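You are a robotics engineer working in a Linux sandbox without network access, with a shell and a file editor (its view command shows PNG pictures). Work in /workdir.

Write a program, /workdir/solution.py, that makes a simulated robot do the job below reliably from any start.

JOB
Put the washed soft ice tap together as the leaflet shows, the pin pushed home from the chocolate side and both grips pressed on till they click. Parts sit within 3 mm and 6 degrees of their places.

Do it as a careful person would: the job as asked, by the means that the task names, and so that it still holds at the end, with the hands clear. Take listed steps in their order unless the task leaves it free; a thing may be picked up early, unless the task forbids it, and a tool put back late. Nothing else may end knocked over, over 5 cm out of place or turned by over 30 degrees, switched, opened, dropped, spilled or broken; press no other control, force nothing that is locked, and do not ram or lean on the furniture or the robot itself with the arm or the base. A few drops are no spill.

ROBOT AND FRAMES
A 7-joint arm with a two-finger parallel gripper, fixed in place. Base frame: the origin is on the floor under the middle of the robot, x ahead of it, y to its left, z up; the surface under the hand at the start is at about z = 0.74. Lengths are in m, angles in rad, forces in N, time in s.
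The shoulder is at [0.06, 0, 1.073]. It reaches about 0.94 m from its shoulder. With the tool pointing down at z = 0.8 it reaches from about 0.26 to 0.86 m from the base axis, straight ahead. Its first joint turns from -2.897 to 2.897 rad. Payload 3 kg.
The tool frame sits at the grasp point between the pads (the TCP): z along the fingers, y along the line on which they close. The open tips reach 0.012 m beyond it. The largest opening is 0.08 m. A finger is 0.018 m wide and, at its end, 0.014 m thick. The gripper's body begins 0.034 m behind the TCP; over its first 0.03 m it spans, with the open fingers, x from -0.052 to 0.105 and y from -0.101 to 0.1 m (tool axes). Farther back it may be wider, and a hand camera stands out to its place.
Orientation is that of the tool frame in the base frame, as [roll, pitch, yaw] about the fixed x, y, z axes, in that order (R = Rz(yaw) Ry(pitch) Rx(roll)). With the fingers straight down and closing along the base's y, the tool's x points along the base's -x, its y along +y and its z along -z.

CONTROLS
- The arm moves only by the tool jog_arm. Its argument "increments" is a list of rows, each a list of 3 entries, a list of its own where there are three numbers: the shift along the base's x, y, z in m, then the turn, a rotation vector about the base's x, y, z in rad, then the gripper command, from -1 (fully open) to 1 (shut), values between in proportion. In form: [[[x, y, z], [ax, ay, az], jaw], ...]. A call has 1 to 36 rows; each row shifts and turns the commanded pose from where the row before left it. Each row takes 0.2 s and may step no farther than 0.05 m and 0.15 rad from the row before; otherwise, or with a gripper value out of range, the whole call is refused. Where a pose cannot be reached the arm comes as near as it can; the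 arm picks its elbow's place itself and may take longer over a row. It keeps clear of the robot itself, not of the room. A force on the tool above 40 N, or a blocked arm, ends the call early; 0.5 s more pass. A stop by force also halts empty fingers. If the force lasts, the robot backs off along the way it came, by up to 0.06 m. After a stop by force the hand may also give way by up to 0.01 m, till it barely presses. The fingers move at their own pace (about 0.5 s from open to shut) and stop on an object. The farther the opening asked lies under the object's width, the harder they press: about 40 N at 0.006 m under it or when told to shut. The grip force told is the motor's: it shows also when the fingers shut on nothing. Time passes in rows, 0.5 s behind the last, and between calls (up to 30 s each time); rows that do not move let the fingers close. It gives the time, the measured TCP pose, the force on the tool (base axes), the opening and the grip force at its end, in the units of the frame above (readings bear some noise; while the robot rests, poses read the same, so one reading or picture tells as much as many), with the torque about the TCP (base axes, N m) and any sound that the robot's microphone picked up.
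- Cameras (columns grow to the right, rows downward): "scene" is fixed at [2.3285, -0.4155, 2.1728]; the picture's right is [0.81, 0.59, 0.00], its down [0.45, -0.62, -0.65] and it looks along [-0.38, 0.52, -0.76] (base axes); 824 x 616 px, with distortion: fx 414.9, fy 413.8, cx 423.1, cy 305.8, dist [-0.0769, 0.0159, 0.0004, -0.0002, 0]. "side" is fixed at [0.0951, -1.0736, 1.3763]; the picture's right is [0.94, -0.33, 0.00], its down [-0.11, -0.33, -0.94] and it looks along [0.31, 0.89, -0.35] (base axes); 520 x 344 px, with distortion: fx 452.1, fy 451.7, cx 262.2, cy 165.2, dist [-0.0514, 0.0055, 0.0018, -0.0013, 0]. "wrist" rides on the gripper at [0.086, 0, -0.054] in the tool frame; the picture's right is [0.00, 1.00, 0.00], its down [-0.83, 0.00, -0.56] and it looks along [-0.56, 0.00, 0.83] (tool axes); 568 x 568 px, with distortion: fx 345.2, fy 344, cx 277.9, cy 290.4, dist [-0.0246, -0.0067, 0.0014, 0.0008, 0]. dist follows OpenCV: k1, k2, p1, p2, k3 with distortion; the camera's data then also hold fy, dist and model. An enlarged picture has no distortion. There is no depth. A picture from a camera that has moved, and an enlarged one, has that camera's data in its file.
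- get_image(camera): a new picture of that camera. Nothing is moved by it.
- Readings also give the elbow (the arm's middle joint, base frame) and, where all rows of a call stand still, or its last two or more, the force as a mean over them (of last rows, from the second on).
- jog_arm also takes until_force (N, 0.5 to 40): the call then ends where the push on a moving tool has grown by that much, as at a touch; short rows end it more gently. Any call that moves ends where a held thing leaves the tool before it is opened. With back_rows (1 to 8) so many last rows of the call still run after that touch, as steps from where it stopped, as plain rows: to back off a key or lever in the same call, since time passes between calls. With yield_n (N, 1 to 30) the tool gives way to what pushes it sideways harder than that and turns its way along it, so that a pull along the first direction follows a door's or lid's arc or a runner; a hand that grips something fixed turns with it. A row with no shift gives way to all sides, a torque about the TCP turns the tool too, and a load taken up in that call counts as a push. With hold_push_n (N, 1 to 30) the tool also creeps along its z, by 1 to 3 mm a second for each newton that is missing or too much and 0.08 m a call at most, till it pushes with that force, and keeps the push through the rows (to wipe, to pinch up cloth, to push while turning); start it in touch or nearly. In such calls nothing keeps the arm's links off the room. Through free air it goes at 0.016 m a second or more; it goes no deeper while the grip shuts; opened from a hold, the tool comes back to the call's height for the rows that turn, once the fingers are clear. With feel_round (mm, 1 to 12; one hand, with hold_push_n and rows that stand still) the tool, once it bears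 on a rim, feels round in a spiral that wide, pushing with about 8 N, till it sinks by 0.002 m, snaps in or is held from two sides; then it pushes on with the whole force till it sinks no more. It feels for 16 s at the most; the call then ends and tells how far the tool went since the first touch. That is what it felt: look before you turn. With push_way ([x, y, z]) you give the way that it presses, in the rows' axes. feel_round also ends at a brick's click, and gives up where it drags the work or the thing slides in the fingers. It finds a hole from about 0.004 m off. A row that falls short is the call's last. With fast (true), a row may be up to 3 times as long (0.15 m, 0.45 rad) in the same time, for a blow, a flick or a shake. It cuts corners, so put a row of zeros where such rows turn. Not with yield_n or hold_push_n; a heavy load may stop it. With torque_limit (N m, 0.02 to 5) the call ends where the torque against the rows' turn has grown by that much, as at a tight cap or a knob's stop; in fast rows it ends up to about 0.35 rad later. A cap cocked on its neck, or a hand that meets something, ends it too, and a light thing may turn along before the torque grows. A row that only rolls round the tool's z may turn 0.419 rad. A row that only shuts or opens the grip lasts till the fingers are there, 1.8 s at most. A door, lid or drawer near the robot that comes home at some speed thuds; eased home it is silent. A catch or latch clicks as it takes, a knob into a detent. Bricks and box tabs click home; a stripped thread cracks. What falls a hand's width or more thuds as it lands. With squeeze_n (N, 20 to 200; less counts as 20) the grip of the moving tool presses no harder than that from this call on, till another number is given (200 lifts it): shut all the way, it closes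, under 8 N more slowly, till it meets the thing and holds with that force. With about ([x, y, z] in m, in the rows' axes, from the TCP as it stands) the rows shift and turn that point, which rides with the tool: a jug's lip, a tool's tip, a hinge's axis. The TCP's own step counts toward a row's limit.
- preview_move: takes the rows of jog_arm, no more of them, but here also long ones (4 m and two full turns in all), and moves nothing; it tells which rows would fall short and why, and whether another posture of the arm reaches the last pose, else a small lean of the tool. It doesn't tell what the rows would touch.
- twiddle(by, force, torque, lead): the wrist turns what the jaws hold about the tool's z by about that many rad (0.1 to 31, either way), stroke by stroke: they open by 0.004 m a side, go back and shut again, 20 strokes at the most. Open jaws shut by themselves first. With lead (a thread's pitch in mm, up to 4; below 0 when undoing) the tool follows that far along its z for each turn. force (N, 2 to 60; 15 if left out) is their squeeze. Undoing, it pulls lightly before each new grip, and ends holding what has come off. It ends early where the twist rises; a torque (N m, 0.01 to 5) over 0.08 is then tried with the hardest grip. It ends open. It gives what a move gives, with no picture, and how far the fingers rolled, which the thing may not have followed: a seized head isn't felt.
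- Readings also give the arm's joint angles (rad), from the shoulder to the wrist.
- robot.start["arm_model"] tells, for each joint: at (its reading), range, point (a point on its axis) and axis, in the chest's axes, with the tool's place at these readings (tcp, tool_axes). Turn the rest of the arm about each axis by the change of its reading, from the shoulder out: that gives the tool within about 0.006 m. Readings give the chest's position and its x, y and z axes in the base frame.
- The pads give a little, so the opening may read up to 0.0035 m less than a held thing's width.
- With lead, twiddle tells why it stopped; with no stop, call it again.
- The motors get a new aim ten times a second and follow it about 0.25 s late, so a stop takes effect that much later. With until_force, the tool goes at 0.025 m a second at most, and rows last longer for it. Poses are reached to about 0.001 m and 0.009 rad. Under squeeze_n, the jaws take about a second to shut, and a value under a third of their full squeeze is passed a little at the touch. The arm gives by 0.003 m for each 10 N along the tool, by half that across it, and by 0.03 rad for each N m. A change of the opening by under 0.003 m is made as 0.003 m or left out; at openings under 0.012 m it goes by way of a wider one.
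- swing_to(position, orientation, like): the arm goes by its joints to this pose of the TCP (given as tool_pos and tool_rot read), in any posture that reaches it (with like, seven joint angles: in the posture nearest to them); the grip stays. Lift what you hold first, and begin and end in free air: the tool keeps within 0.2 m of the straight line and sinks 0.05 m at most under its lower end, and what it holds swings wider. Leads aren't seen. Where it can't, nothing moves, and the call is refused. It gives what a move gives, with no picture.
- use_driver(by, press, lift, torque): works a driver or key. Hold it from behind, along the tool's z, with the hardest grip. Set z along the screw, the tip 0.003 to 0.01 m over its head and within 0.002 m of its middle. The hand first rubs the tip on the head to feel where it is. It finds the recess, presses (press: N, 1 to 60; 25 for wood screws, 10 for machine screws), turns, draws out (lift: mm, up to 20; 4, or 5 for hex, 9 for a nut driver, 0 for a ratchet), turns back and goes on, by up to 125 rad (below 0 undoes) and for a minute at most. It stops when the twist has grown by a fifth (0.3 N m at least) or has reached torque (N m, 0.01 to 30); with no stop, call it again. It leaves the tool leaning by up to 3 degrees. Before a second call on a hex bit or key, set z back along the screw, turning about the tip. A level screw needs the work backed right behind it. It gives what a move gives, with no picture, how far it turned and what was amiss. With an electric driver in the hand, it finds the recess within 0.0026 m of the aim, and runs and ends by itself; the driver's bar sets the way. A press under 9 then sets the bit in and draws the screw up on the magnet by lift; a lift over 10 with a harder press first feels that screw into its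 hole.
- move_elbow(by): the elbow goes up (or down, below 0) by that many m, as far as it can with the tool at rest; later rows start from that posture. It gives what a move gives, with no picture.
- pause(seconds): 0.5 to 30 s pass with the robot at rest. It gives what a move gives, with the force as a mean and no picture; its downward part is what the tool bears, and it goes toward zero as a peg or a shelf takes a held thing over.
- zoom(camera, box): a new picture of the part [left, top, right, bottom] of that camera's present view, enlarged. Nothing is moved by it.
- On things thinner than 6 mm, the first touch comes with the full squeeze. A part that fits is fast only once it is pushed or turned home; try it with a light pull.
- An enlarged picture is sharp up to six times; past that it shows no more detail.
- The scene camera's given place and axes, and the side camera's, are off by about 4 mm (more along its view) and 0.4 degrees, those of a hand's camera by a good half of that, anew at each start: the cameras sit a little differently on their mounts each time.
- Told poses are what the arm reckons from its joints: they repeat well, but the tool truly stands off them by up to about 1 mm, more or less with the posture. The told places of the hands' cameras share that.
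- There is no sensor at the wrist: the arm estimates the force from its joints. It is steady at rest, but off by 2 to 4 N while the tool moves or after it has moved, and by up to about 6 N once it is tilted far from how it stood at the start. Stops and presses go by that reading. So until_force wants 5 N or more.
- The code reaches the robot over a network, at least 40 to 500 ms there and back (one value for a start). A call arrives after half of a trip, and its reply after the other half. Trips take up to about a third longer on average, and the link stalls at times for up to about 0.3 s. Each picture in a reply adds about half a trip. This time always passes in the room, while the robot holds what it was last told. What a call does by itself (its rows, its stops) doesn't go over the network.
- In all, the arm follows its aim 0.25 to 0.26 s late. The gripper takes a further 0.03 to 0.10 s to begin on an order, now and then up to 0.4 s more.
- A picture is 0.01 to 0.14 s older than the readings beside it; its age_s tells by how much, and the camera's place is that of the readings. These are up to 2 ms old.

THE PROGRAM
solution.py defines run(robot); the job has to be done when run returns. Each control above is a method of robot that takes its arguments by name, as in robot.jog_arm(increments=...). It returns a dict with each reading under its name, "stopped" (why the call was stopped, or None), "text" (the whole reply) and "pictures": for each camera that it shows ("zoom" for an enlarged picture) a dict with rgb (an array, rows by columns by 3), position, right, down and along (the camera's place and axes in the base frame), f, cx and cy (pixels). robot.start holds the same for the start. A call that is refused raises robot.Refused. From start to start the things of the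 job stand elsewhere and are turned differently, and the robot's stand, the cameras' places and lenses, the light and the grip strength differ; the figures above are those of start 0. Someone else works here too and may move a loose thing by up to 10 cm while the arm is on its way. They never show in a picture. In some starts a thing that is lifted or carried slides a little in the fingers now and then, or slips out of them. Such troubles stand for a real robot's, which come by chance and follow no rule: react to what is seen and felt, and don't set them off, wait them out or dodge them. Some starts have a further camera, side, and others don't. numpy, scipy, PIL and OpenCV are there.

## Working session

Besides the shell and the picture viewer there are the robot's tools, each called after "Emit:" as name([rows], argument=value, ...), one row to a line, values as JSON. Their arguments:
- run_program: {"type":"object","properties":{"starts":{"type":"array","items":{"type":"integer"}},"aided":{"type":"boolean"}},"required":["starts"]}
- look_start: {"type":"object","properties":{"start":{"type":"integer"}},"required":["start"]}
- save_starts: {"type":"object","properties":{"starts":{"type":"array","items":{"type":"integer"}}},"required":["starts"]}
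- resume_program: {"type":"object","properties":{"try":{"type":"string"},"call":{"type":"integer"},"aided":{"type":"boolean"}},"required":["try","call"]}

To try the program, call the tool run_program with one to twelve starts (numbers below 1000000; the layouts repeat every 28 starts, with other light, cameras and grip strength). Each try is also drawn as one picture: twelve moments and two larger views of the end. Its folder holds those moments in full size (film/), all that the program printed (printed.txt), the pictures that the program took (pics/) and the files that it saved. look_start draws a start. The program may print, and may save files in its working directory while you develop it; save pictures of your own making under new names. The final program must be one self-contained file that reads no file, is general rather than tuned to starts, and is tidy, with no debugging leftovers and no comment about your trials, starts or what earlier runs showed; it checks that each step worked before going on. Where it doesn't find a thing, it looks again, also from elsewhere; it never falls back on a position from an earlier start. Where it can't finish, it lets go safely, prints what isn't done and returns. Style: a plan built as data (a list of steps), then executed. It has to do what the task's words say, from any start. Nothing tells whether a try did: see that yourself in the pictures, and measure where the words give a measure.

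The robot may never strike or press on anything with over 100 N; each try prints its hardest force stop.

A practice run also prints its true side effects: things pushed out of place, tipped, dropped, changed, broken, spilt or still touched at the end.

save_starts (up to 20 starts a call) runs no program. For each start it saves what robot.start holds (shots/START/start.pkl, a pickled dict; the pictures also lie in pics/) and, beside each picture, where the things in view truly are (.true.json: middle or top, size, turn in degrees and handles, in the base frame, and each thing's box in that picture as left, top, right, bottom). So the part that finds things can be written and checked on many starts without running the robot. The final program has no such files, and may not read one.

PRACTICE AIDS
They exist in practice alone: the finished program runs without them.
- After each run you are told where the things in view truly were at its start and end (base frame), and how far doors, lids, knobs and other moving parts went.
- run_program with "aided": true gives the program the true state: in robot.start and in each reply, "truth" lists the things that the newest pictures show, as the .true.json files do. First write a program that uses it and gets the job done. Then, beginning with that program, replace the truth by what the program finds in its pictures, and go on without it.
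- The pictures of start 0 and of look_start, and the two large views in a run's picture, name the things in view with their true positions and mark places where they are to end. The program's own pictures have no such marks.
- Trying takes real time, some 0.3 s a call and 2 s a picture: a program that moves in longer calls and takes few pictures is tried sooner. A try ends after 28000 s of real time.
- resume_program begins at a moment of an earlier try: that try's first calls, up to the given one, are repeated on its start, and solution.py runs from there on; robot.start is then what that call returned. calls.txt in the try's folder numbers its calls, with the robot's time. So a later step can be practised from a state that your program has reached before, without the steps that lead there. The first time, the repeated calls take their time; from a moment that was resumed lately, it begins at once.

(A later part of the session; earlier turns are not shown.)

```bash
cd /workdir && sed -n 1901,2394p solution.py
```

```text
        self.arm = Arm(robot)
        self.scene, self.kinematics = Scene(self.arm), self.arm.kinematics
        self.stale, self.neared, self.balked, self.block_place, self.shoves = True, False, False, None, 0
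        self.spoilt, self.fetched, self.pressed, self.handled = set(), [], set(), set()

    def carry_out(self, step):
        self.spoilt, self.fetched, troubles = set(), [], 0
        agenda = self.agenda(step)
        for _ in range(40):
            try:
                if self.stale:
                    self.take_stock()
                    agenda = self.agenda(step)
                if self.advance(agenda[0]):
                    del agenda[0]
            except (Trouble, ValueError, IndexError) as trouble:
                print(f"{step.words}: {trouble}")
                self.recover()
                troubles += 1
            if not agenda:
                return
            if troubles > 6:
                break
        raise Trouble("it wouldn't work")

    def agenda(self, step):
        """The step and, while its part isn't in the seat, those that have to hold before it."""
        return [step] if step in self.scene.seated else [*step.needs, step]

    def advance(self, step):
        """Do the next thing that the step calls for; tell whether it is done."""
        scene = self.scene
        if isinstance(step, Nearing):
            return self.neared or self.draw_near(step)
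        if scene.held and scene.held.kind is step.kind:
            self.put(step)
        elif self.block_place is not None and self.fetched and not scene.held:
            self.put_block_back()
        elif step in scene.seated and self.is_home(step) and (step in self.pressed or not step.clicks):
            return True
        elif scene.held:
            self.lay_aside()
        elif step in scene.seated:
            self.push(step)
        else:
            self.pick(step)
        return False

    def take_stock(self):
        """Find out where everything is; a part that has left the fingers may be in a seat."""
        scene = self.scene
        self.rise()
        scene.take_stock()
        for step in FITTINGS:
            if step.kind in self.handled and step.kind in scene.missing() and step not in scene.seated:
                scene.note_seated(step, self.seat(step)[0])
                with suppress(Trouble):
                    self.is_home(step)
        scene.search_farther()
        self.stale = False

    def recover(self):
        """Note what the fingers still hold, and that all else is in doubt."""
        if self.arm.empty:
            self.scene.held = None
        self.stale = True

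    def rise(self):
        """Get the hand up from among the things; where no route is clear, by feel."""
        arm, scene = self.arm, self.scene
        scene.wary = False
        for _ in range(3):
            bearing = scene.bearing(arm.tool[:3, 3])
            if scene.the(BLOCK) and arm.tool[2, 3] < scene.table + 0.25 and not scene.look_over(bearing):
                arm.jog(shift(0.05 * Z - 0.02 * heading(bearing)) @ arm.aim, until_force=8)

    def awkwardness(self, block):
        """The price of bringing levers and pin home, each in one go, with the block at this pose."""
        things, total = placed([Thing(BLOCK, block), *self.scene.loose(LEAFLET)]), 0
        for step in FITTINGS:
            if step.kind in (*LEVERS, PIN):
                obstacles, goal, limit = Obstacles(self.scene.table, things), seat_goals(step, block)[0], 8
                for grasp in grasps(step.kind):
                    if grasp.cost < limit - 0.3 and is_square(step.kind, grasp.tool):
                        reach = reach_to_put(self.kinematics, obstacles, goal.ends, goal.run, grasp, limit - grasp.cost)
                        limit = grasp.cost + reach.cost if reach else limit
                total += limit
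            things.append((step.kind.shape, block @ step.home))
        return total

    def leeway(self, target):
        """How near the block would come to other things as it slides to this pose."""
        block = self.scene.the(BLOCK)
        cloud = self.scene.obstacles(*self.scene.tap).cloud
        return min(BLOCK.shape.distance(apply(inverse(at), cloud)).min() for at in between(block.at, target, 6))

    def handier_place(self, step):
        """A pose for the block that makes the work much easier and crowds nothing, or None."""
        scene, block = self.scene, self.scene.the(BLOCK)
        best, limit = None, self.awkwardness(block.at) - 3
        for side, share in itertools.product((0, -0.6, 0.6), (0, -1, 1, -0.5, 0.5)):
            way = -step.distance * heading(scene.bearing(block.middle) + side)
            target = nudge(block.at, np.r_[way, share * np.radians(step.degrees) * Z])
            price = 0.2 * abs(share) + 0.25 * max(3 - self.leeway(target) / MM, 0)
            price += self.awkwardness(target) if price < limit else 0
            if price < limit:
                best, limit = target, price
        return best

    def slide_block(self, target, relief=0.0):
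        """Slide the block to this pose, with the hand raised by the relief; tell whether it could get hold of it."""
        arm, scene, block = self.arm, self.scene, self.scene.the(BLOCK)
        for width, holds in BLOCK_HOLDS:
            tools, ends, opening = block.at @ holds, target @ holds, width + 6 * MM
            usable = scene.obstacles(*scene.tap).hand_gaps(ends, opening) > 2 * MM
            usable &= self.kinematics.postures(ends)[1] > 0.03
            stages = [(opening, backed(tools, share * STANDOFF), None) for share in (0, 1, 0.4)]
            reach = best_reach(self.kinematics, scene.obstacles(), stages,
                               prices=np.where(usable, 100 * holds[:, 2, 3], np.inf))
            if reach:
                break
        else:
            return False
        hold = inverse(block.at) @ reach.tool
        arm.jaws(opening)
        scene.travel(reach.entry, reach.joints)
        scene.check_block()
        if not self.close_on(block.at @ hold, width, 2.5 * MM):
            self.let_go(opening)
            raise Trouble("the fingers missed the block")
        arm.jog(shift(relief * Z) @ arm.aim)
        arm.jog(shift(relief * Z) @ target @ hold, 2 * MM, until_force=28)
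        arm.jog(shift(-relief * Z) @ arm.aim)
        arm.jog(arm.tool)
        moved = arm.tool @ inverse(hold)
        scene.note(BLOCK, frame(Z, moved[:3, 1], np.r_[moved[:2, 3], scene.table]))
        self.let_go(opening)
        return True

    def draw_near(self, step):
        """If it is worth while, slide the block to a handier place."""
        target = self.handier_place(step)
        if target is not None and self.slide_block(target):
            self.neared = True
            self.scene.measure_block()
        return True

    def make_way(self, part):
        """Slide the block aside for a while if that lets the hand get at this part; tell whether it does."""
        scene, place = self.scene, self.scene.the(BLOCK).at
        around = scene.obstacles(part, *scene.tap)
        takes = list(itertools.islice(((grasp, skew) for skew in SKEWS for grasp in grasps(part.kind)
                                       if reach_to_take(self.kinematics, around, part, grasp, np.inf, skew=skew)), 30))
        for distance, side in itertools.product((0.07, 0.1, 0.14, 0.18), (0, -0.4, 0.4, -0.8, 0.8)):
            move = shift(-distance * heading(scene.bearing(place[:3, 3]) + side))
            moved = [(shape, move @ at) for shape, at in placed(scene.tap)]
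            obstacles = Obstacles(scene.table, around.things + moved)
            if (np.linalg.norm((move @ place)[:2, 3]) > 0.52 and self.leeway(move @ place) > -2 * MM
                    and any(reach_to_take(self.kinematics, obstacles, part, grasp, grasp.cost + 4, skew=skew)
                            for grasp, skew in takes) and self.slide_block(move @ place)):
                self.block_place = place if self.block_place is None else self.block_place
                self.fetched, self.stale, self.shoves = [], True, 0
                return True
        return False

    def put_block_back(self):
        """Slide the block back to its place, unless it is there or a few tries have got it as near as they can."""
        self.shoves += 1
        off = np.linalg.norm(difference(self.block_place, self.scene.the(BLOCK).at)[:3])
        self.stale = off > 5 * MM and self.shoves < 4 and self.slide_block(self.block_place, RELIEF)
        if not self.stale:
            self.block_place = None

    def seat(self, step):
        """The part's pose at home and its way there, in the base frame."""
        block = self.scene.the(BLOCK).at
        return block @ step.home, block[:3, :3] @ step.way

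    def table_goals(self, step, part=None):
        """The ways to set a part down at a free place, but for the one in which it lies there already."""
        scene, shape = self.scene, step.kind.shape
        place, home = scene.free_place(part), self.seat(step)[0]
        fitted = pose(turn((scene.bearing(place) - scene.bearing(home[:3, 3])) * Z) @ home[:3, :3])
        for faces, price in LAYS[step.kind]:
            if part and part in self.fetched and min(angle(face[2, :3], part.at[2, :3]) for face in faces) < 0.3:
                continue
            ends = []
            for face, yaw in itertools.product(faces, (0, -45, 45, -90, 90)):
                if abs(face[2, 2]) < 0.5 and step.kind is not PIN:
                    bearing = scene.bearing(place) + np.pi - np.arctan2(face[1, 2], face[0, 2])
                else:
                    bearing = np.arctan2(*(fitted @ inverse(face))[[1, 0], 0])
                end = spin(Z, yaw + np.degrees(bearing)) @ face
                end[:3, 3] = place - apply(end, shape.middle) * (1, 1, 0) - apply(end, shape.corners)[:, 2].min() * Z
                if yaw == 0 or abs(face[2, 2]) < 0.99 or not step.kind.turned:
                    ends.append(spun(step.kind, end))
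            yield Goal(np.vstack(ends), -30 * MM * Z, price)

    def goals(self, step, sure, part=None):
        """Where a part may be brought: to the table, or to its seat if the hold is sure and the block in its place."""
        seats = seat_goals(step, self.scene.the(BLOCK).at) if sure and self.block_place is None else []
        return [*seats, *self.table_goals(step, part)]

    def last_goal(self):
        """The way to set the held part down just as it is held, with the fingers pointing down."""
        hold = self.scene.held
        length = max(apply(hold.at, hold.kind.shape.corners)[:, 2].max(), TIP + 3 * MM)
        return Goal(shift(self.scene.free_place() + length * Z) @ SPINS @ spin(X, 180) @ hold.at, -30 * MM * Z, 20)

    def pick(self, step):
        """Take up a part that lies on the block, or else the one that is easiest to bring toward the seat."""
        scene, best, limit = self.scene, None, np.inf
        parts = [part for part in scene.loose(step.kind) if scene.on_block(part.middle)] or scene.loose(step.kind)
        if not parts:
            raise Trouble(f"the {step.kind.name} is nowhere to be seen")
        for skew in SKEWS:
            for part in parts:
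                obstacles = scene.obstacles(part)
                for goal in self.goals(step, skew == 0, part):
                    holds = [grasp for grasp in grasps(step.kind) if grasp not in self.spoilt
                             and (goal.short is None or is_square(step.kind, grasp.tool))]
                    price = goal.price + skew / 10
                    move = plan_move(self.kinematics, obstacles, part, holds, goal.ends, goal.run, limit - price, skew)
                    if move:
                        best, limit = (part, *move[:2]), price + sum(item.cost for item in move)
        if best is None:
            if not self.spoilt and any(self.make_way(part) for part in parts):
                return
            self.spoilt.clear()
            raise Trouble(f"the {step.kind.name} can't be taken where it lies")
        part, grasp, reach = best
        self.grasp(part, grasp, reach)
        if not self.lift(reach, unit((part.middle - scene.the(BLOCK).middle) * (1, 1, 0))):
            self.spoilt.add(grasp)
            self.let_go(reach.opening)
            raise Trouble(f"the {step.kind.name} is caught on something")
        self.check_hold()

    def lift(self, reach, outward):
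        """Take the grasped part up; where it hangs on something, draw it outward first. Tell whether it came free."""
        arm = self.arm
        way = -STANDOFF * arm.aim[:3, 2] if reach.drawn else LIFT * Z
        least = arm.upward_force - HANGING
        for aside in (0, 15 * MM, 15 * MM):
            arm.jog(shift(aside * outward) @ arm.aim, 2 * MM, until_force=10)
            low = arm.aim
            if all(arm.jog(shift(share * way) @ low, 4 * MM, until_force=15) and arm.upward_force > least
                   for share in (0.3, 1)) or arm.empty:
                return True
            arm.jog(low, 3 * MM, until_force=20)
        return False

    def grasp(self, part, grasp, reach):
        """Make sure that the part is still there, and close the fingers on it."""
        arm, scene, shape = self.arm, self.scene, part.kind.shape
        self.spoilt.add(grasp)
        self.handled.add(part.kind)
        arm.jaws(reach.opening)
        scene.travel(reach.entry, reach.joints)
        view = scene.view(part.middle, shape.radius + 5 * MM)
        at, quality = best_fit([view], shape, [part.at], (3, 2, 1.2, 0.7, 0.4), spring((1.5, 1.5, 0.5), (1, 1, 2)),
                               blockers=scene.others(part))
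        if quality < 0.45:
            scene.forget(part)
            raise Trouble(f"the {part.kind.name} is no longer where it was")
        tool = at @ inverse(part.at) @ reach.tool
        scene.forget(part)
        if not self.close_on(tool, grasp.width, (8 if reach.askew else 2.5) * MM):
            self.let_go(reach.opening)
            raise Trouble(f"the fingers missed the {part.kind.name}")
        error = (inverse(arm.tool) @ tool)[:3, 3] * (1, 0, 1)
        scene.held = Hold(part.kind, shift(error) @ inverse(grasp.tool), arm.width,
                          is_square(part.kind, grasp.tool) and not reach.askew)
        self.spoilt.remove(grasp)

    def close_on(self, tool, width, excess):
        """Feel the way to a pose and shut the fingers; tell whether they hold a thing of about this width."""
        arm = self.arm
        if arm.jog(backed(tool, 30 * MM), 4 * MM, until_force=10):
            arm.jog(tool, 1.5 * MM, until_force=8)
        if np.linalg.norm(difference(tool, arm.tool)[:3]) > 3 * MM:
            return False
        arm.jaws(0)
        return -2.5 * MM < arm.width + MM - width < excess

    def ease(self, way):
        """Take the load off an arm that is being held back from its aim along this way."""
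        lag = difference(self.arm.aim, self.arm.tool)[:3] @ way
        if lag > 1.5 * MM:
            self.arm.jog(shift((0.5 * MM - lag) * way) @ self.arm.aim)

    def let_go(self, opening):
        """Open the fingers and draw them back."""
        self.arm.jaws(opening)
        self.scene.held = None
        self.arm.jog(backed(self.arm.aim, RETREAT), 5 * MM)

    def check_hold(self):
        """See how the part sits in the fingers, in which it may have slid."""
        arm, hold = self.arm, self.scene.held
        if arm.empty:
            raise Trouble(f"the {hold.kind.name} has slipped out of the fingers")
        shape, tool = hold.kind.shape, arm.tool
        view = self.scene.view(apply(tool @ hold.at, shape.middle), shape.radius + 10 * MM, of_load=True)
        droop = 0.7 + np.linalg.norm(apply(hold.at, shape.middle)) / (20 * MM)
        at, quality = best_fit([view], shape, [tool @ hold.at], (3, 2, 1.2, 0.7, 0.4),
                               spring((0.6, 0.3, 0.6), (0.3, droop, 0.3), tool[:3, :3]), tool[:3, 3])
        firm = abs(arm.width - hold.width) < MM
        roll = 0.3 if firm else 5
        slides = [tool @ slide @ hold.at for slide in SLIDES]
        slid, better = best_fit([view], shape, slides if quality < 0.7 else slides[:1], (4, 3, 2, 1.2, 0.7, 0.4),
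                                spring((4, 0.3, 4), (roll, 8, roll), tool[:3, :3]), tool[:3, 3], enough=0.85)
        needed = 0.64 if len(self.fetched) < 3 else 0.4
        if better > max(quality + 0.18, 0.55):
            at, quality, needed = slid, better, needed + 0.18
        hold.at = inverse(tool) @ at
        hold.sure &= firm and quality > needed

    def put(self, step):
        """Bring the held part to its seat or, where the hold doesn't allow that, set it down; stop if it slides."""
        scene, hold = self.scene, self.scene.held
        grasp, obstacles = Grasp(inverse(hold.at), hold.width + MM, 0), scene.obstacles()
        goals = [*self.goals(step, hold.sure), self.last_goal()]
        options = [(goal, reach_to_put(self.kinematics, obstacles, goal.ends, goal.run, grasp)) for goal in goals]
        for goal, reach in sorted((pair for pair in options if pair[1]), key=lambda pair: pair[0].price + pair[1].cost):
            route = scene.route(reach.entry, reach.joints)
            if route:
                scene.follow(route)
                if goal.short is not None:
                    scene.check_block()
                self.check_hold()
                if pose_distances(hold.kind.shape, inverse(grasp.tool)[None], hold.at, hold.kind.turned)[0] < 6 * MM:
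                    if goal.short is None:
                        self.set_down(reach.tool @ inverse(grasp.tool), reach.opening)
                    elif hold.sure:
                        self.insert(step, goal.short, reach.opening)
                return
        raise Trouble(f"the {hold.kind.name} can't be put anywhere as it is held")

    def lay_aside(self):
        hold = self.scene.held
        hold.sure = False
        self.put(next(step for step in FITTINGS if step.kind is hold.kind))

    def set_down(self, end, opening):
        """Lower the held part till it meets the table, let go, and see how it has come to lie."""
        arm, scene, hold = self.arm, self.scene, self.scene.held
        tool = end @ inverse(hold.at)
        lowest = apply(tool, hand_corners(opening))[:, 2].min() - scene.table
        if arm.jog(shift(8 * MM * Z) @ tool, 3 * MM, until_force=8):
            arm.jog(shift(-min(lowest - MM, 6 * MM) * Z) @ tool, 0.7 * MM, until_force=6)
        if arm.tool[2, 3] - tool[2, 3] > 15 * MM:
            arm.jog(shift(30 * MM * Z) @ tool, 5 * MM)
            raise Trouble(f"the {hold.kind.name} met something above the table")
        self.ease(-Z)
        self.let_go(opening)
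        part = scene.examine(hold.kind, apply(end, hold.kind.shape.middle))
        self.stale, self.balked = part is None or self.balked, False
        self.fetched.append(part)

    def insert(self, step, short, opening):
        """Bring the held part into its seat; where it catches, try a little to the side."""
        arm, scene, hold = self.arm, self.scene, self.scene.held
        home, way = self.seat(step)
        home = hold.kind.nearest(home, arm.tool @ hold.at)
        across = scene.the(BLOCK).at[:3, 1 if step.kind is PIN else 0]
        before = shift(-(step.depth + 5 * MM) * way)
        self.pressed.discard(step)
        for aside in step.play * ASIDES @ [across, np.cross(across, way)]:
            end = shift(aside + step.clearance * Z) @ home @ inverse(hold.at)
            if not arm.jog(before @ end, 3 * MM, until_force=10):
                break
            end = shift(self.miss(way)) @ end
            if arm.jog(before @ end):
                left = self.press(step, end, short)
                entered = -OVERRUN < left < max(short + 4 * MM, 0.3 * step.depth)
                if (step in self.pressed if step.clicks else entered) or arm.empty:
                    return self.leave(step, opening)
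            arm.jog(before @ end, 3 * MM)
            self.check_hold()
            if not hold.sure:
                break
        arm.jog(shift(-step.lead * way) @ end, 3 * MM)
        hold.sure, self.balked = False, True
        print(f"{step.words}: the {hold.kind.name} won't go in as it is held")

    def miss(self, way):
        """By how much the arm misses its aim across this way, at the held part's leading end."""
        arm, hold = self.arm, self.scene.held
        corners = apply(hold.at, hold.kind.shape.corners)
        ahead = apply(arm.tool, corners) @ way
        lead = corners[ahead > ahead.max() - 1.5 * MM].mean(0)
        miss = apply(arm.aim, lead) - apply(arm.tool, lead)
        miss -= (miss @ way) * way
        return miss * ramp(np.linalg.norm(miss), 0.4 * MM, MM)

    def press(self, step, end, short=0.0):
        """Push the held part along its way till it stops, clicks or is far enough; tell how far it is from home."""
        arm, way = self.arm, self.seat(step)[1]
        for past in [step.over, 2.4 * step.over] if step.clicks else [-short or step.over]:
            arm.heard = ""
            free = arm.jog(shift(past * way) @ end, MM, until_force=step.force)
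            self.ease(way)
            left = (end[:3, 3] - arm.tool[:3, 3]) @ way
            if step.clicks and ("snap" in arm.heard or (not free and not arm.empty and abs(left) < 2.5 * MM)):
                self.pressed.add(step)
            if step in self.pressed or not free or left < -1.5 * MM:
                break
        return left

    def leave(self, step, opening):
        """Let go of the held part in its seat."""
        arm, scene = self.arm, self.scene
        if step.clearance:
            arm.jog(shift(-0.7 * step.clearance * Z) @ arm.aim)
        scene.note_seated(step, arm.tool @ scene.held.at)
        self.let_go(opening)

    def is_home(self, step):
        """See where the part is in its seat; tell whether that is home."""
        scene, part, shape = self.scene, self.scene.seated[step], step.kind.shape
        cloud = apply(part.at, shape.cloud)
        middle = np.median(cloud[BLOCK.shape.distance(apply(inverse(scene.the(BLOCK).at), cloud)) > 0], 0)
        views = []
        for _ in range(3):
            views.append(scene.look(middle, 80 * MM, 0.2, views, subject=[part]))
            scene.check_block(views[-1])
            home, way = self.seat(step)
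            home = part.kind.nearest(home, part.at)
            short = np.clip((home[:3, 3] - part.at[:3, 3]) @ way, 0, None)
            starts = [shift(-back * way) @ home for back in (short, *np.arange(0, step.depth + 5 * MM, 5 * MM))]
            stiffness = spring(np.abs(step.way) * 4 + 0.7, (4 if step.kind in (*LEVERS, GRIP) else 1, 1, 1),
                               scene.the(BLOCK).at[:3, :3])
            at, quality = best_fit(views, shape, starts, (3, 2, 1.2, 0.7, 0.4), stiffness, blockers=scene.others(part),
                                   enough=0.75)
            if quality > 0.55:
                part.at = at
                error = difference(part.kind.nearest(at, home), home)
                if np.linalg.norm(error[:3]) < 2.2 * MM and np.linalg.norm(error[3:]) < np.radians(4):
                    return True
                if len(views) > 1:
                    return False
        scene.forget(part)
        raise Trouble(f"the {part.kind.name} isn't in its seat")

    def push(self, step):
        """Take hold of a part that is in its seat, and bring it home, or as far toward it as that hold allows."""
        scene, part = self.scene, self.scene.seated[step]
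        home, way = self.seat(step)
        home, obstacles = part.kind.nearest(home, part.at), scene.obstacles(part)
        best, limit = None, np.inf
        for short in step.rests:
            for grasp in grasps(part.kind):
                price = grasp.cost + 3 * (short > 0) + short / 0.03
                if grasp not in self.spoilt and (short == 0 or short + 10 * MM < (home - part.at)[:3, 3] @ way):
                    end = shift(-short * way) @ home
                    reach = reach_to_take(self.kinematics, obstacles, part, grasp, limit - price, end)
                    if reach:
                        best, limit = (grasp, reach, short), price + reach.cost
        if best is None:
            raise Trouble(f"the {part.kind.name} can't be reached in its seat")
        grasp, reach, short = best
        self.grasp(part, grasp, reach)
        home = part.kind.nearest(home, self.arm.tool @ scene.held.at)
        self.press(step, shift(step.clearance * Z) @ home @ inverse(scene.held.at), short)
        self.leave(step, reach.opening)

    def finish(self):
        """Leave nothing in the fingers, the block in its place and the hand clear of the work."""
        arm, scene = self.arm, self.scene
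        with suppress(Trouble):
            for _ in range(3):
                if scene.held:
                    self.lay_aside()
        if scene.held:
            arm.jog(shift((scene.table - arm.tool[2, 3]) * Z) @ arm.aim, 2 * MM, until_force=6)
            self.let_go(arm.width + 8 * MM)
        with suppress(Trouble):
            if self.block_place is not None:
                self.put_block_back()
        with suppress(Trouble):
            self.rise()


def run(robot):
    fitter, done = Fitter(robot), []
    for step in PLAN:
        try:
            fitter.carry_out(step)
        except Trouble:
            print("Not done:", "; ".join(other.words for other in FITTINGS if other is step or other not in done))
            break
        done.append(step)
    fitter.finish()
```

Emit:
run_program(starts=[200,201,202,203,204,205,206,207,208,209,210,211], aided=false)

```text
start 200: the program ran to its end; ended at 684 s after 343 calls; force stops 0; side effects: none; picture: runs/037_start200/film.png
truly, at the start (base frame, m): soft ice tap block middle [0.64, 0.169, 0.8], turned -76.0 degrees; draw valve middle [0.65, 0.445, 0.789], turned -144.0 degrees; vanilla lever middle [0.657, 0.058, 0.748], turned -130.0 degrees; draw valve middle [0.548, 0.389, 0.789], turned 36.0 degrees; chocolate lever middle [0.608, -0.093, 0.789], turned 172.0 degrees; pivot pin middle [0.535, -0.082, 0.762], turned -94.0 degrees; lever grip middle [0.57, 0.332, 0.764], turned 156.0 degrees; lever grip middle [0.746, 0.319, 0.752], turned -107.0 degrees; lever board middle [0.579, -0.08, 0.752], turned -94.0 degrees
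truly, at the end (base frame, m): soft ice tap block middle [0.64, 0.169, 0.8], turned -76.0 degrees; draw valve middle [0.659, 0.145, 0.827], turned -170.0 degrees; vanilla lever middle [0.628, 0.195, 0.877], turned -76.0 degrees; draw valve middle [0.645, 0.2, 0.827], turned 18.0 degrees; chocolate lever middle [0.641, 0.14, 0.877], turned -76.0 degrees; pivot pin middle [0.621, 0.157, 0.848], turned -76.0 degrees; lever grip middle [0.612, 0.191, 0.92], turned 40.0 degrees; lever grip middle [0.626, 0.137, 0.92], turned 167.0 degrees; soft ice tap leaflet middle [0.901, 0.202, 0.873], turned -100.0 degrees; valve board middle [0.591, 0.389, 0.751], turned -86.0 degrees; lever board middle [0.58, -0.08, 0.752], turned -94.0 degrees
slide the chocolate lever onto its valve: the chocolate lever isn't in its seat

start 201: the program ran to its end; ended at 640 s after 320 calls; force stops 0; side effects: none; picture: runs/037_start201/film.png
truly, at the start (base frame, m): soft ice tap block middle [0.437, 0.616, 0.8], turned -151.0 degrees; draw valve middle [0.295, 0.561, 0.752], turned 45.0 degrees; vanilla lever middle [0.57, 0.43, 0.789], turned -3.0 degrees; draw valve middle [0.173, 0.722, 0.789], turned 27.0 degrees; chocolate lever middle [0.515, 0.398, 0.789], turned -172.0 degrees; pivot pin middle [0.51, 0.329, 0.762], turned -49.0 degrees; lever grip middle [0.178, 0.656, 0.764], turned -157.0 degrees; lever grip middle [0.235, 0.677, 0.764], turned -116.0 degrees; valve board middle [0.233, 0.679, 0.751], turned -45.0 degrees
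truly, at the end (base frame, m): soft ice tap block middle [0.437, 0.616, 0.8], turned -151.0 degrees; draw valve middle [0.419, 0.592, 0.827], turned 168.0 degrees; vanilla lever middle [0.458, 0.634, 0.877], turned -151.0 degrees; draw valve middle [0.467, 0.619, 0.827], turned 116.0 degrees; chocolate lever middle [0.41, 0.607, 0.877], turned -151.0 degrees; pivot pin middle [0.42, 0.631, 0.848], turned -151.0 degrees; lever grip middle [0.402, 0.621, 0.92], turned -17.0 degrees; lever grip middle [0.451, 0.648, 0.92], turned -66.0 degrees; soft ice tap leaflet middle [0.586, 0.78, 0.873], turned -43.0 degrees; valve board middle [0.233, 0.679, 0.751], turned -45.0 degrees; lever board middle [0.539, 0.363, 0.752], turned -49.0 degrees
drop a valve into the chocolate bore: a move ended early: the held thing left the tool; the commanded pose is now the measured one
push the pin home from the chocolate side: the pin has slipped out of the fingers

start 202: the program ran to its end; ended at 600 s after 295 calls; force stops 0; side effects: none; picture: runs/037_start202/film.png
truly, at the start (base frame, m): soft ice tap block middle [0.392, 0.616, 0.8], turned -108.0 degrees; draw valve middle [0.316, 0.834, 0.752], turned 127.0 degrees; vanilla lever middle [0.52, 0.492, 0.789], turned 43.0 degrees; draw valve middle [0.196, 0.618, 0.752], turned 138.0 degrees; chocolate lever middle [0.595, 0.443, 0.789], turned -144.0 degrees; pivot pin middle [0.514, 0.4, 0.762], turned -40.0 degrees; lever grip middle [0.139, 0.786, 0.752], turned 36.0 degrees; lever grip middle [0.235, 0.736, 0.764], turned -121.0 degrees; lever board middle [0.539, 0.437, 0.752], turned -40.0 degrees
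truly, at the end (base frame, m): soft ice tap block middle [0.392, 0.616, 0.8], turned -108.0 degrees; draw valve middle [0.395, 0.585, 0.827], turned 155.0 degrees; vanilla lever middle [0.395, 0.644, 0.877], turned -108.0 degrees; draw valve middle [0.412, 0.639, 0.827], turned -28.0 degrees; chocolate lever middle [0.378, 0.591, 0.877], turned -108.0 degrees; pivot pin middle [0.369, 0.615, 0.848], turned -108.0 degrees; lever grip middle [0.363, 0.596, 0.92], turned -44.0 degrees; lever grip middle [0.38, 0.649, 0.92], turned -98.0 degrees; soft ice tap leaflet middle [0.604, 0.838, 0.873], turned -40.0 degrees; valve board middle [0.233, 0.75, 0.751], turned -45.0 degrees; lever board middle [0.539, 0.437, 0.752], turned -40.0 degrees
slide the vanilla lever onto its valve: a move ended early: the held thing left the tool; the commanded pose is now the measured one

start 203: the program ran to its end; ended at 637 s after 294 calls; force stops 0; side effects: none; picture: runs/037_start203/film.png
truly, at the start (base frame, m): soft ice tap block middle [0.451, 0.639, 0.8], turned -149.0 degrees; draw valve middle [0.233, 0.57, 0.752], turned 128.0 degrees; vanilla lever middle [0.62, 0.423, 0.789], turned 115.0 degrees; draw valve middle [0.351, 0.72, 0.789], turned 11.0 degrees; chocolate lever middle [0.505, 0.478, 0.779], turned -54.0 degrees; pivot pin middle [0.552, 0.368, 0.762], turned -45.0 degrees; lever grip middle [0.277, 0.836, 0.752], turned 169.0 degrees; lever grip middle [0.221, 0.749, 0.764], turned -16.0 degrees
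truly, at the end (base frame, m): soft ice tap block middle [0.451, 0.639, 0.8], turned -149.0 degrees; draw valve middle [0.433, 0.614, 0.827], turned -44.0 degrees; vanilla lever middle [0.472, 0.658, 0.877], turned -149.0 degrees; draw valve middle [0.482, 0.643, 0.827], turned 59.0 degrees; chocolate lever middle [0.424, 0.63, 0.877], turned -150.0 degrees; pivot pin middle [0.433, 0.654, 0.848], turned -150.0 degrees; lever grip middle [0.416, 0.644, 0.92], turned 120.0 degrees; lever grip middle [0.464, 0.672, 0.92], turned -16.0 degrees; soft ice tap leaflet middle [0.597, 0.827, 0.873], turned -42.0 degrees; valve board middle [0.273, 0.714, 0.751], turned -47.0 degrees; lever board middle [0.58, 0.403, 0.752], turned -45.0 degrees
push the pin home from the chocolate side: a move ended early: the held thing left the tool; the commanded pose is now the measured one

start 204: the program ran to its end; ended at 615 s after 308 calls; force stops 0; side effects: none; picture: runs/037_start204/film.png
truly, at the start (base frame, m): soft ice tap block middle [0.632, 0.164, 0.8], turned 119.0 degrees; draw valve middle [0.565, 0.384, 0.789], turned 37.0 degrees; vanilla lever middle [0.671, 0.065, 0.748], turned -95.0 degrees; draw valve middle [0.477, 0.406, 0.752], turned -92.0 degrees; chocolate lever middle [0.596, -0.077, 0.789], turned 17.0 degrees; pivot pin middle [0.55, -0.085, 0.762], turned -94.0 degrees; lever grip middle [0.586, 0.431, 0.764], turned 2.0 degrees; lever grip middle [0.588, 0.333, 0.764], turned -113.0 degrees
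truly, at the end (base frame, m): soft ice tap block middle [0.632, 0.164, 0.8], turned 119.0 degrees; draw valve middle [0.635, 0.134, 0.827], turned 33.0 degrees; vanilla lever middle [0.65, 0.142, 0.877], turned 119.0 degrees; draw valve middle [0.609, 0.183, 0.827], turned 94.0 degrees; chocolate lever middle [0.624, 0.191, 0.877], turned 119.0 degrees; pivot pin middle [0.648, 0.181, 0.848], turned 118.0 degrees; lever grip middle [0.638, 0.199, 0.92], turned -106.0 degrees; lever grip middle [0.664, 0.15, 0.92], turned -122.0 degrees; soft ice tap leaflet middle [0.895, 0.144, 0.873], turned -84.0 degrees; valve board middle [0.595, 0.365, 0.751], turned -90.0 degrees; lever board middle [0.595, -0.082, 0.752], turned -94.0 degrees
slide the vanilla lever onto its valve: the fingers missed the vanilla lever

start 205: the program ran to its end; ended at 476 s after 229 calls; force stops 0; side effects: none; picture: runs/037_start205/film.png
truly, at the start (base frame, m): soft ice tap block middle [0.661, 0.138, 0.8], turned 179.0 degrees; draw valve middle [0.618, 0.494, 0.752], turned 1.0 degrees; vanilla lever middle [0.65, -0.091, 0.789], turned -96.0 degrees; draw valve middle [0.722, 0.441, 0.752], turned -92.0 degrees; chocolate lever middle [0.613, -0.123, 0.789], turned -96.0 degrees; pivot pin middle [0.546, -0.092, 0.762], turned -96.0 degrees; lever grip middle [0.663, 0.222, 0.752], turned 146.0 degrees; lever grip middle [0.597, 0.346, 0.764], turned -134.0 degrees; lever board middle [0.59, -0.091, 0.752], turned -96.0 degrees
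truly, at the end (base frame, m): soft ice tap block middle [0.661, 0.138, 0.8], turned 179.0 degrees; draw valve middle [0.689, 0.126, 0.827], turned 42.0 degrees; vanilla lever middle [0.689, 0.145, 0.877], turned 180.0 degrees; draw valve middle [0.633, 0.126, 0.827], turned -32.0 degrees; chocolate lever middle [0.632, 0.144, 0.877], turned 180.0 degrees; pivot pin middle [0.652, 0.16, 0.849], turned 180.0 degrees; lever grip middle [0.632, 0.16, 0.92], turned -76.0 degrees; lever grip middle [0.689, 0.161, 0.92], turned -6.0 degrees; soft ice tap leaflet middle [0.923, 0.195, 0.873], turned -95.0 degrees; valve board middle [0.597, 0.368, 0.751], turned -89.0 degrees; lever board middle [0.59, -0.091, 0.752], turned -96.0 degrees

start 206: the program ran to its end; ended at 427 s after 211 calls; force stops 0; side effects: none; picture: runs/037_start206/film.png
truly, at the start (base frame, m): soft ice tap block middle [0.697, 0.093, 0.8], turned 116.0 degrees; draw valve middle [0.591, 0.329, 0.789], turned 18.0 degrees; vanilla lever middle [0.636, -0.069, 0.789], turned 68.0 degrees; draw valve middle [0.628, 0.257, 0.789], turned -103.0 degrees; chocolate lever middle [0.608, -0.125, 0.789], turned -116.0 degrees; pivot pin middle [0.536, -0.122, 0.762], turned -95.0 degrees; lever grip middle [0.658, 0.307, 0.764], turned -146.0 degrees; lever grip middle [0.514, 0.284, 0.764], turned 56.0 degrees
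truly, at the end (base frame, m): soft ice tap block middle [0.697, 0.093, 0.8], turned 116.0 degrees; draw valve middle [0.674, 0.112, 0.827], turned -14.0 degrees; vanilla lever middle [0.715, 0.071, 0.877], turned 117.0 degrees; draw valve middle [0.699, 0.062, 0.827], turned -117.0 degrees; chocolate lever middle [0.689, 0.121, 0.877], turned 117.0 degrees; pivot pin middle [0.713, 0.11, 0.848], turned 116.0 degrees; lever grip middle [0.729, 0.078, 0.92], turned -70.0 degrees; lever grip middle [0.704, 0.128, 0.92], turned 153.0 degrees; soft ice tap leaflet middle [0.938, 0.086, 0.873], turned -89.0 degrees; lever board middle [0.581, -0.121, 0.752], turned -95.0 degrees; valve board middle [0.583, 0.321, 0.751], turned -82.0 degrees

start 207: the program ran to its end; ended at 744 s after 382 calls; force stops 0; side effects: none; picture: runs/037_start207/film.png
truly, at the start (base frame, m): soft ice tap block middle [0.387, 0.611, 0.8], turned 127.0 degrees; draw valve middle [0.218, 0.744, 0.789], turned -145.0 degrees; vanilla lever middle [0.498, 0.442, 0.789], turned -135.0 degrees; draw valve middle [0.039, 0.682, 0.752], turned 137.0 degrees; chocolate lever middle [0.507, 0.485, 0.789], turned 40.0 degrees; pivot pin middle [0.462, 0.37, 0.762], turned -45.0 degrees; lever grip middle [0.122, 0.742, 0.764], turned -94.0 degrees; lever grip middle [0.308, 0.732, 0.752], turned 149.0 degrees
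truly, at the end (base frame, m): soft ice tap block middle [0.32, 0.548, 0.8], turned 125.0 degrees; draw valve middle [0.326, 0.518, 0.827], turned -161.0 degrees; vanilla lever middle [0.34, 0.528, 0.877], turned 125.0 degrees; draw valve middle [0.294, 0.564, 0.827], turned 142.0 degrees; chocolate lever middle [0.308, 0.573, 0.877], turned 125.0 degrees; pivot pin middle [0.333, 0.566, 0.849], turned 125.0 degrees; lever grip middle [0.353, 0.537, 0.92], turned 11.0 degrees; lever grip middle [0.322, 0.583, 0.92], turned 112.0 degrees; lever board middle [0.49, 0.406, 0.752], turned -45.0 degrees; valve board middle [0.198, 0.714, 0.751], turned -45.0 degrees; soft ice tap leaflet middle [0.569, 0.795, 0.873], turned -44.0 degrees
drop a valve into the vanilla bore: the tap block is no longer where it was
press a grip onto the vanilla lever: the grip is nowhere to be seen

start 208: the program ran to its end; ended at 1034 s after 460 calls; force stops 0; side effects: none; picture: runs/037_start208/film.png
truly, at the start (base frame, m): soft ice tap block middle [0.464, 0.672, 0.8], turned -175.0 degrees; draw valve middle [0.183, 0.822, 0.779], turned -147.0 degrees; vanilla lever middle [0.522, 0.51, 0.789], turned -31.0 degrees; draw valve middle [0.273, 0.626, 0.752], turned -138.0 degrees; chocolate lever middle [0.587, 0.443, 0.789], turned 138.0 degrees; pivot pin middle [0.517, 0.403, 0.762], turned -45.0 degrees; lever grip middle [0.218, 0.756, 0.764], turned 117.0 degrees; lever grip middle [0.178, 0.712, 0.764], turned -107.0 degrees; lever board middle [0.544, 0.439, 0.752], turned -45.0 degrees
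truly, at the end (base frame, m): soft ice tap block middle [0.464, 0.672, 0.8], turned -175.0 degrees; draw valve middle [0.493, 0.663, 0.827], turned -113.0 degrees; vanilla lever middle [0.492, 0.68, 0.877], turned -176.0 degrees; draw valve middle [0.437, 0.658, 0.827], turned -74.0 degrees; chocolate lever middle [0.435, 0.676, 0.877], turned -176.0 degrees; pivot pin middle [0.454, 0.693, 0.848], turned -175.0 degrees; lever grip middle [0.49, 0.696, 0.92], turned 72.0 degrees; lever grip middle [0.434, 0.692, 0.92], turned -93.0 degrees; soft ice tap leaflet middle [0.628, 0.833, 0.873], turned -48.0 degrees; lever board middle [0.544, 0.439, 0.752], turned -45.0 degrees; valve board middle [0.234, 0.749, 0.751], turned -47.0 degrees
slide the chocolate lever onto its valve: the chocolate lever has slipped out of the fingers
slide the chocolate lever onto its valve: a move ended early: the held thing left the tool; the commanded pose is now the measured one
slide the chocolate lever onto its valve: a move ended early: the held thing left the tool; the commanded pose is now the measured one

start 209: the program ran to its end; ended at 707 s after 343 calls; force stops 0; side effects: none; picture: runs/037_start209/film.png
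truly, at the start (base frame, m): soft ice tap block middle [0.558, 0.268, 0.8], turned 179.0 degrees; draw valve middle [0.601, 0.404, 0.789], turned 70.0 degrees; vanilla lever middle [0.641, 0.169, 0.77], turned -176.0 degrees; draw valve middle [0.655, 0.395, 0.789], turned 140.0 degrees; chocolate lever middle [0.572, 0.174, 0.754], turned 80.0 degrees; pivot pin middle [0.551, 0.019, 0.762], turned -90.0 degrees; lever grip middle [0.445, 0.546, 0.752], turned 86.0 degrees; lever grip middle [0.588, 0.456, 0.764], turned 9.0 degrees; lever board middle [0.595, 0.025, 0.752], turned -90.0 degrees
truly, at the end (base frame, m): soft ice tap block middle [0.558, 0.268, 0.8], turned 179.0 degrees; draw valve middle [0.586, 0.255, 0.827], turned 93.0 degrees; vanilla lever middle [0.585, 0.273, 0.877], turned 179.0 degrees; draw valve middle [0.53, 0.257, 0.827], turned -157.0 degrees; chocolate lever middle [0.53, 0.275, 0.877], turned 178.0 degrees; pivot pin middle [0.551, 0.29, 0.848], turned 178.0 degrees; lever grip middle [0.53, 0.291, 0.92], turned 132.0 degrees; lever grip middle [0.586, 0.289, 0.92], turned 8.0 degrees; valve board middle [0.594, 0.471, 0.751], turned -96.0 degrees; soft ice tap leaflet middle [0.895, 0.276, 0.873], turned -90.0 degrees; lever board middle [0.595, 0.025, 0.752], turned -90.0 degrees
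slide the chocolate lever onto its valve: the chocolate lever has slipped out of the fingers

start 210: the program ran to its end; ended at 469 s after 244 calls; force stops 0; side effects: none; picture: runs/037_start210/film.png
truly, at the start (base frame, m): soft ice tap block middle [0.698, 0.303, 0.8], turned -50.0 degrees; draw valve middle [0.602, 0.562, 0.789], turned -173.0 degrees; vanilla lever middle [0.655, 0.126, 0.789], turned -31.0 degrees; draw valve middle [0.654, 0.505, 0.789], turned -160.0 degrees; chocolate lever middle [0.641, 0.021, 0.789], turned 115.0 degrees; pivot pin middle [0.55, 0.06, 0.762], turned -94.0 degrees; lever grip middle [0.52, 0.414, 0.752], turned -80.0 degrees; lever grip middle [0.553, 0.535, 0.764], turned -111.0 degrees; valve board middle [0.601, 0.515, 0.751], turned -87.0 degrees
truly, at the end (base frame, m): soft ice tap block middle [0.698, 0.303, 0.8], turned -50.0 degrees; draw valve middle [0.69, 0.332, 0.827], turned -165.0 degrees; vanilla lever middle [0.677, 0.321, 0.877], turned -50.0 degrees; draw valve middle [0.726, 0.289, 0.827], turned -143.0 degrees; chocolate lever middle [0.712, 0.278, 0.877], turned -50.0 degrees; pivot pin middle [0.687, 0.284, 0.848], turned -50.0 degrees; lever grip middle [0.7, 0.268, 0.92], turned 103.0 degrees; lever grip middle [0.665, 0.311, 0.92], turned -114.0 degrees; soft ice tap leaflet middle [0.933, 0.318, 0.873], turned -93.0 degrees; valve board middle [0.601, 0.515, 0.751], turned -87.0 degrees; lever board middle [0.595, 0.062, 0.752], turned -94.0 degrees
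press a grip onto the vanilla lever: the grip is no longer where it was

start 211: the program ran to its end; ended at 1821 s after 793 calls; force stops 0; side effects: none; picture: runs/037_start211/film.png
truly, at the start (base frame, m): soft ice tap block middle [0.526, 0.644, 0.8], turned 119.0 degrees; draw valve middle [0.308, 0.839, 0.789], turned -81.0 degrees; vanilla lever middle [0.57, 0.457, 0.789], turned -93.0 degrees; draw valve middle [0.327, 0.716, 0.789], turned -53.0 degrees; chocolate lever middle [0.642, 0.436, 0.789], turned 97.0 degrees; pivot pin middle [0.592, 0.379, 0.762], turned -37.0 degrees; lever grip middle [0.389, 0.685, 0.752], turned -133.0 degrees; lever grip middle [0.13, 0.777, 0.752], turned 66.0 degrees
truly, at the end (base frame, m): soft ice tap block middle [0.519, 0.613, 0.8], turned 128.0 degrees; draw valve middle [0.526, 0.583, 0.827], turned -113.0 degrees; vanilla lever middle [0.54, 0.594, 0.877], turned 128.0 degrees; draw valve middle [0.492, 0.628, 0.827], turned 16.0 degrees; chocolate lever middle [0.506, 0.639, 0.877], turned 128.0 degrees; pivot pin middle [0.531, 0.633, 0.848], turned 128.0 degrees; lever grip middle [0.552, 0.604, 0.92], turned -55.0 degrees; lever grip middle [0.326, 0.977, 0.752], turned -30.0 degrees; soft ice tap leaflet middle [0.655, 0.85, 0.873], turned -49.0 degrees; lever board middle [0.615, 0.418, 0.752], turned -37.0 degrees; valve board middle [0.304, 0.75, 0.751], turned -45.0 degrees
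drop a valve into the vanilla bore: a move ended early: the held thing left the tool; the commanded pose is now the measured one
press a grip onto the vanilla lever: a move ended early: stopped in row 31: the held thing left the tool; the commanded pose is now the measured one
press a grip onto the chocolate lever: the grip is nowhere to be seen
press a grip onto the chocolate lever: the grip can't be taken where it lies
press a grip onto the chocolate lever: the grip can't be taken where it lies
press a grip onto the chocolate lever: the grip is nowhere to be seen
press a grip onto the chocolate lever: the grip is nowhere to be seen
press a grip onto the chocolate lever: the grip can't be taken where it lies
press a grip onto the chocolate lever: the grip can't be taken where it lies
Not done: press a grip onto the chocolate lever
```

View /workdir/runs/037_start207/film.png

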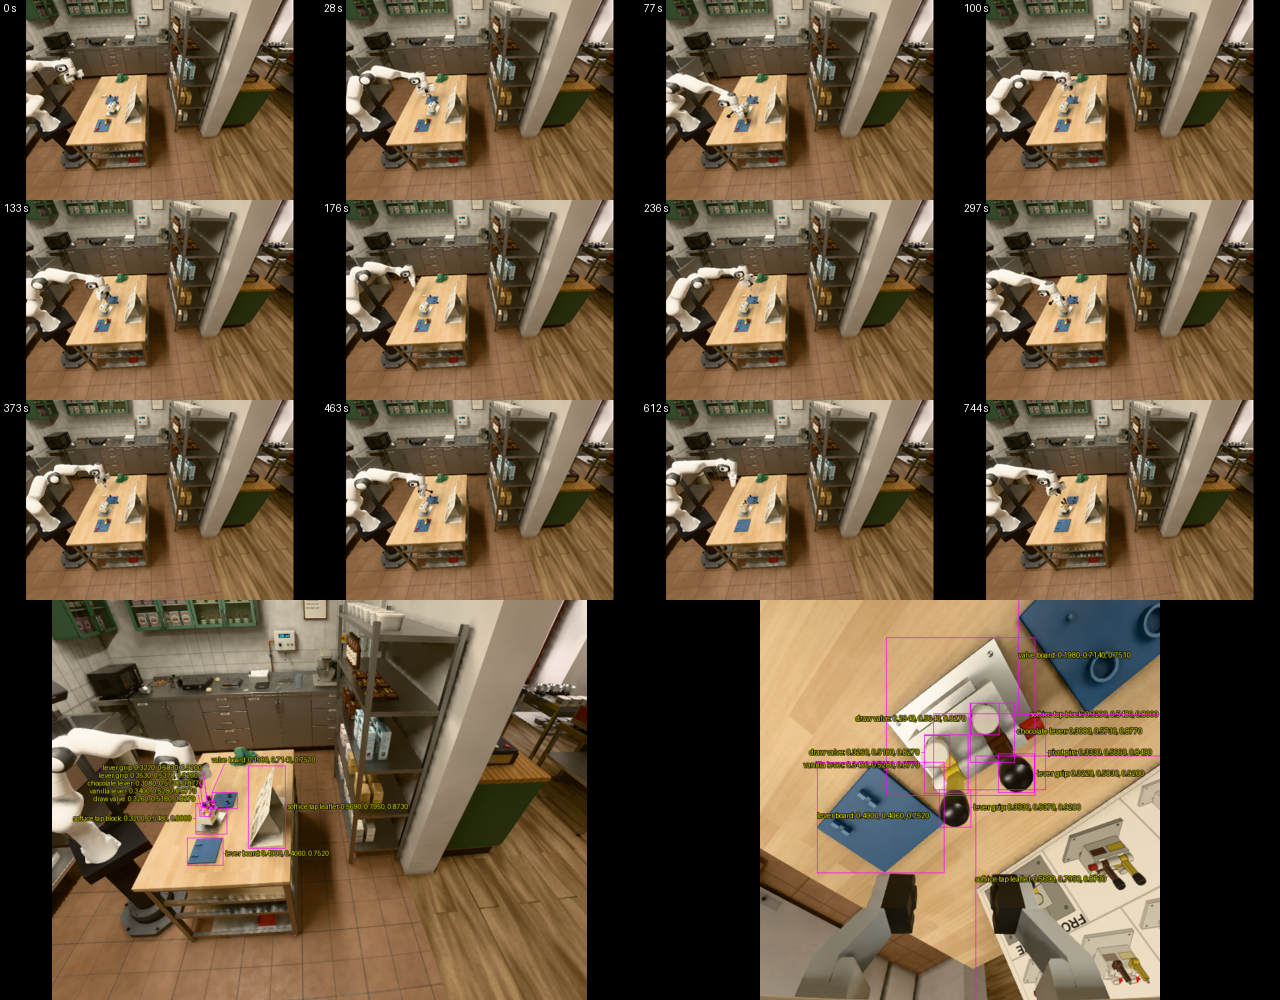

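```bash
cd /workdir && ls runs/037_start207 runs/037_start207/film; head -c 3000 runs/037_start207/calls.txt; echo; wc -l runs/037_start207/calls.txt; cat t65.py
```

```text
runs/037_start207:
calls.txt
film
film.png
pics
printed.txt
solution.py

runs/037_start207/film:
00_0s.png
01_28s.png
02_77s.png
03_100s.png
04_133s.png
05_176s.png
06_236s.png
07_297s.png
08_373s.png
09_463s.png
10_612s.png
11_744s.png
1 1.3 s jog_arm
2 4.0 s swing_to
3 4.1 s get_image
4 6.6 s swing_to
5 6.7 s get_image
6 8.9 s swing_to
7 9.0 s get_image
8 14.1 s swing_to
9 14.2 s zoom
10 18.7 s swing_to
11 18.8 s zoom
12 21.2 s swing_to
13 22.1 s swing_to
14 22.1 s zoom
15 23.3 s swing_to
16 28.4 s swing_to
17 28.5 s zoom
18 30.3 s swing_to
19 31.2 s swing_to
20 31.3 s zoom
21 53.1 s swing_to
22 53.2 s zoom
23 57.1 s swing_to
24 57.2 s zoom
25 58.9 s swing_to
26 59.0 s zoom
27 63.8 s swing_to
28 64.7 s swing_to
29 64.8 s zoom
30 67.1 s swing_to
31 69.1 s swing_to
32 70.0 s swing_to
33 70.1 s zoom
34 75.0 s swing_to
35 75.0 s zoom
36 77.2 s swing_to
37 77.3 s zoom
38 81.5 s swing_to
39 82.4 s swing_to
40 82.5 s zoom
41 85.0 s swing_to
42 87.5 s swing_to
43 87.6 s zoom
44 93.2 s swing_to
45 93.3 s zoom
46 95.4 s swing_to
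47 95.5 s zoom
48 100.2 s swing_to
49 100.3 s zoom
50 103.5 s swing_to
51 105.1 s swing_to
52 105.2 s zoom
53 110.2 s swing_to
54 111.0 s swing_to
55 111.1 s zoom
56 114.5 s jog_arm
57 118.2 s swing_to
58 118.2 s zoom
59 120.8 s jog_arm
60 125.4 s jog_arm
61 126.4 s jog_arm
62 127.8 s jog_arm
63 130.0 s jog_arm
64 130.1 s zoom
65 133.0 s swing_to
66 134.6 s swing_to
67 134.7 s zoom
68 137.3 s swing_to
69 137.4 s get_image
70 138.4 s swing_to
71 138.4 s get_image
72 141.8 s swing_to
73 141.9 s get_image
74 144.0 s swing_to
75 144.1 s get_image
76 153.2 s swing_to
77 153.3 s zoom
78 154.8 s swing_to
79 157.9 s swing_to
80 158.0 s zoom
81 161.9 s swing_to
82 162.9 s swing_to
83 163.0 s zoom
84 165.0 s swing_to
85 166.4 s swing_to
86 166.5 s zoom
87 169.6 s swing_to
88 169.7 s zoom
89 175.5 s swing_to
90 175.6 s zoom
91 179.8 s swing_to
92 179.9 s zoom
93 183.5 s swing_to
94 184.9 s swing_to
95 185.0 s zoom
96 190.8 s swing_to
97 190.9 s zoom
98 192.9 s swing_to
99 193.0 s zoom
100 197.4 s swing_to
101 197.5 s zoom
102 199.7 s swing_to
103 199.8 s zoom
104 204.8 s swing_to
105 204.9 s zoom
106 207.3 s swing_to
107 210.0 s swing_to
108 210.1 s zoom
109 215.1 s swing_to
110 215.2 s zoom
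111 217.2 s swing_to
112 217.3 s zoom
113 222.2 s swing_to
114 222.3 s zoom
115 226.6 s swing_to
116 226.7 s zoom
117 232.0 s swing_to
118 232.1 s zoom
119 235.6 s swing_to
120 235.7 s zoom
121 240.7 s swing_to
122 240.8 s zoom
123 246.1 s swing_to
124 246.2 s zoom
125 251.6 s swing_to
126 251.7 s zoom
127 258.8 s swing_to
128 258.9 s zoom
129 267.1 s swing_to
130 267.2 s zoom
131 269.7 s swing_to
132 272.1 s swing_to
133 272.2 s zoom
134 275.7 s swing_to
135 276.6 s swing_to
136 276.7 s zoom
137 280.5 s swing_to
138 281.9 s swing_to
139 281.9 s zoom
140 285.1 s swing_to
141 286.1 s swing_to
142 286.1 s zoom
143 287.4 s swing_to
144 288.7 s swing_to
145 288.8 s zoom
146 290.9 s swing_to
147 291.0 s zoom
148 292.9 s swing_to
149 293.0 s zoom
150 295.0 s swing_to
151 295.1 s zoom
152 296.6 s swing_to
153 296.7 s zoom
154 301.9 s swing_to
155 303.3 s swing_to
156 303.4 s zoom
157 307.4 s swing_to
158 307.5 s zoom
159 310.2 s swing_to
160 310.3 s zoom
161 315.4 s swing_to
162 315.5 s zoom

382 runs/037_start207/calls.txt
from dev import *
import sys
d=sys.argv[1]; ims=[]
for c in map(int,sys.argv[2:]):
    p=callpic(d,c); p=loadpic(p) if isinstance(p,str) else p
    im=cv2.resize(p['rgb'][::-1,::-1,::-1],(480,480)); cv2.putText(im,str(c),(5,470),0,0.8,(0,0,255),2); ims.append(im)
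while len(ims)%3: ims.append(ims[0]*0)
cv2.imwrite('v/c.png',np.vstack([np.hstack(ims[k:k+3]) for k in range(0,len(ims),3)]))
```

```bash
cd /workdir && python3 - <<'E'
import cv2, numpy as np, glob
fs=sorted(glob.glob('runs/037_start207/film/*.png'))[:6]
ims=[]
for f in fs:
    im=cv2.imread(f); h,w=im.shape[:2]
    c=im[int(h*.3):int(h*.75),int(w*.08):int(w*.5)]
    c=cv2.resize(c,(520,420),interpolation=cv2.INTER_CUBIC); cv2.putText(c,f.split('_')[-1],(5,410),0,0.8,(0,0,255),2); ims.append(c)
cv2.imwrite('v/c.png',np.vstack([np.hstack(ims[:3]),np.hstack(ims[3:])]))
E
```

```text
(no output)
```

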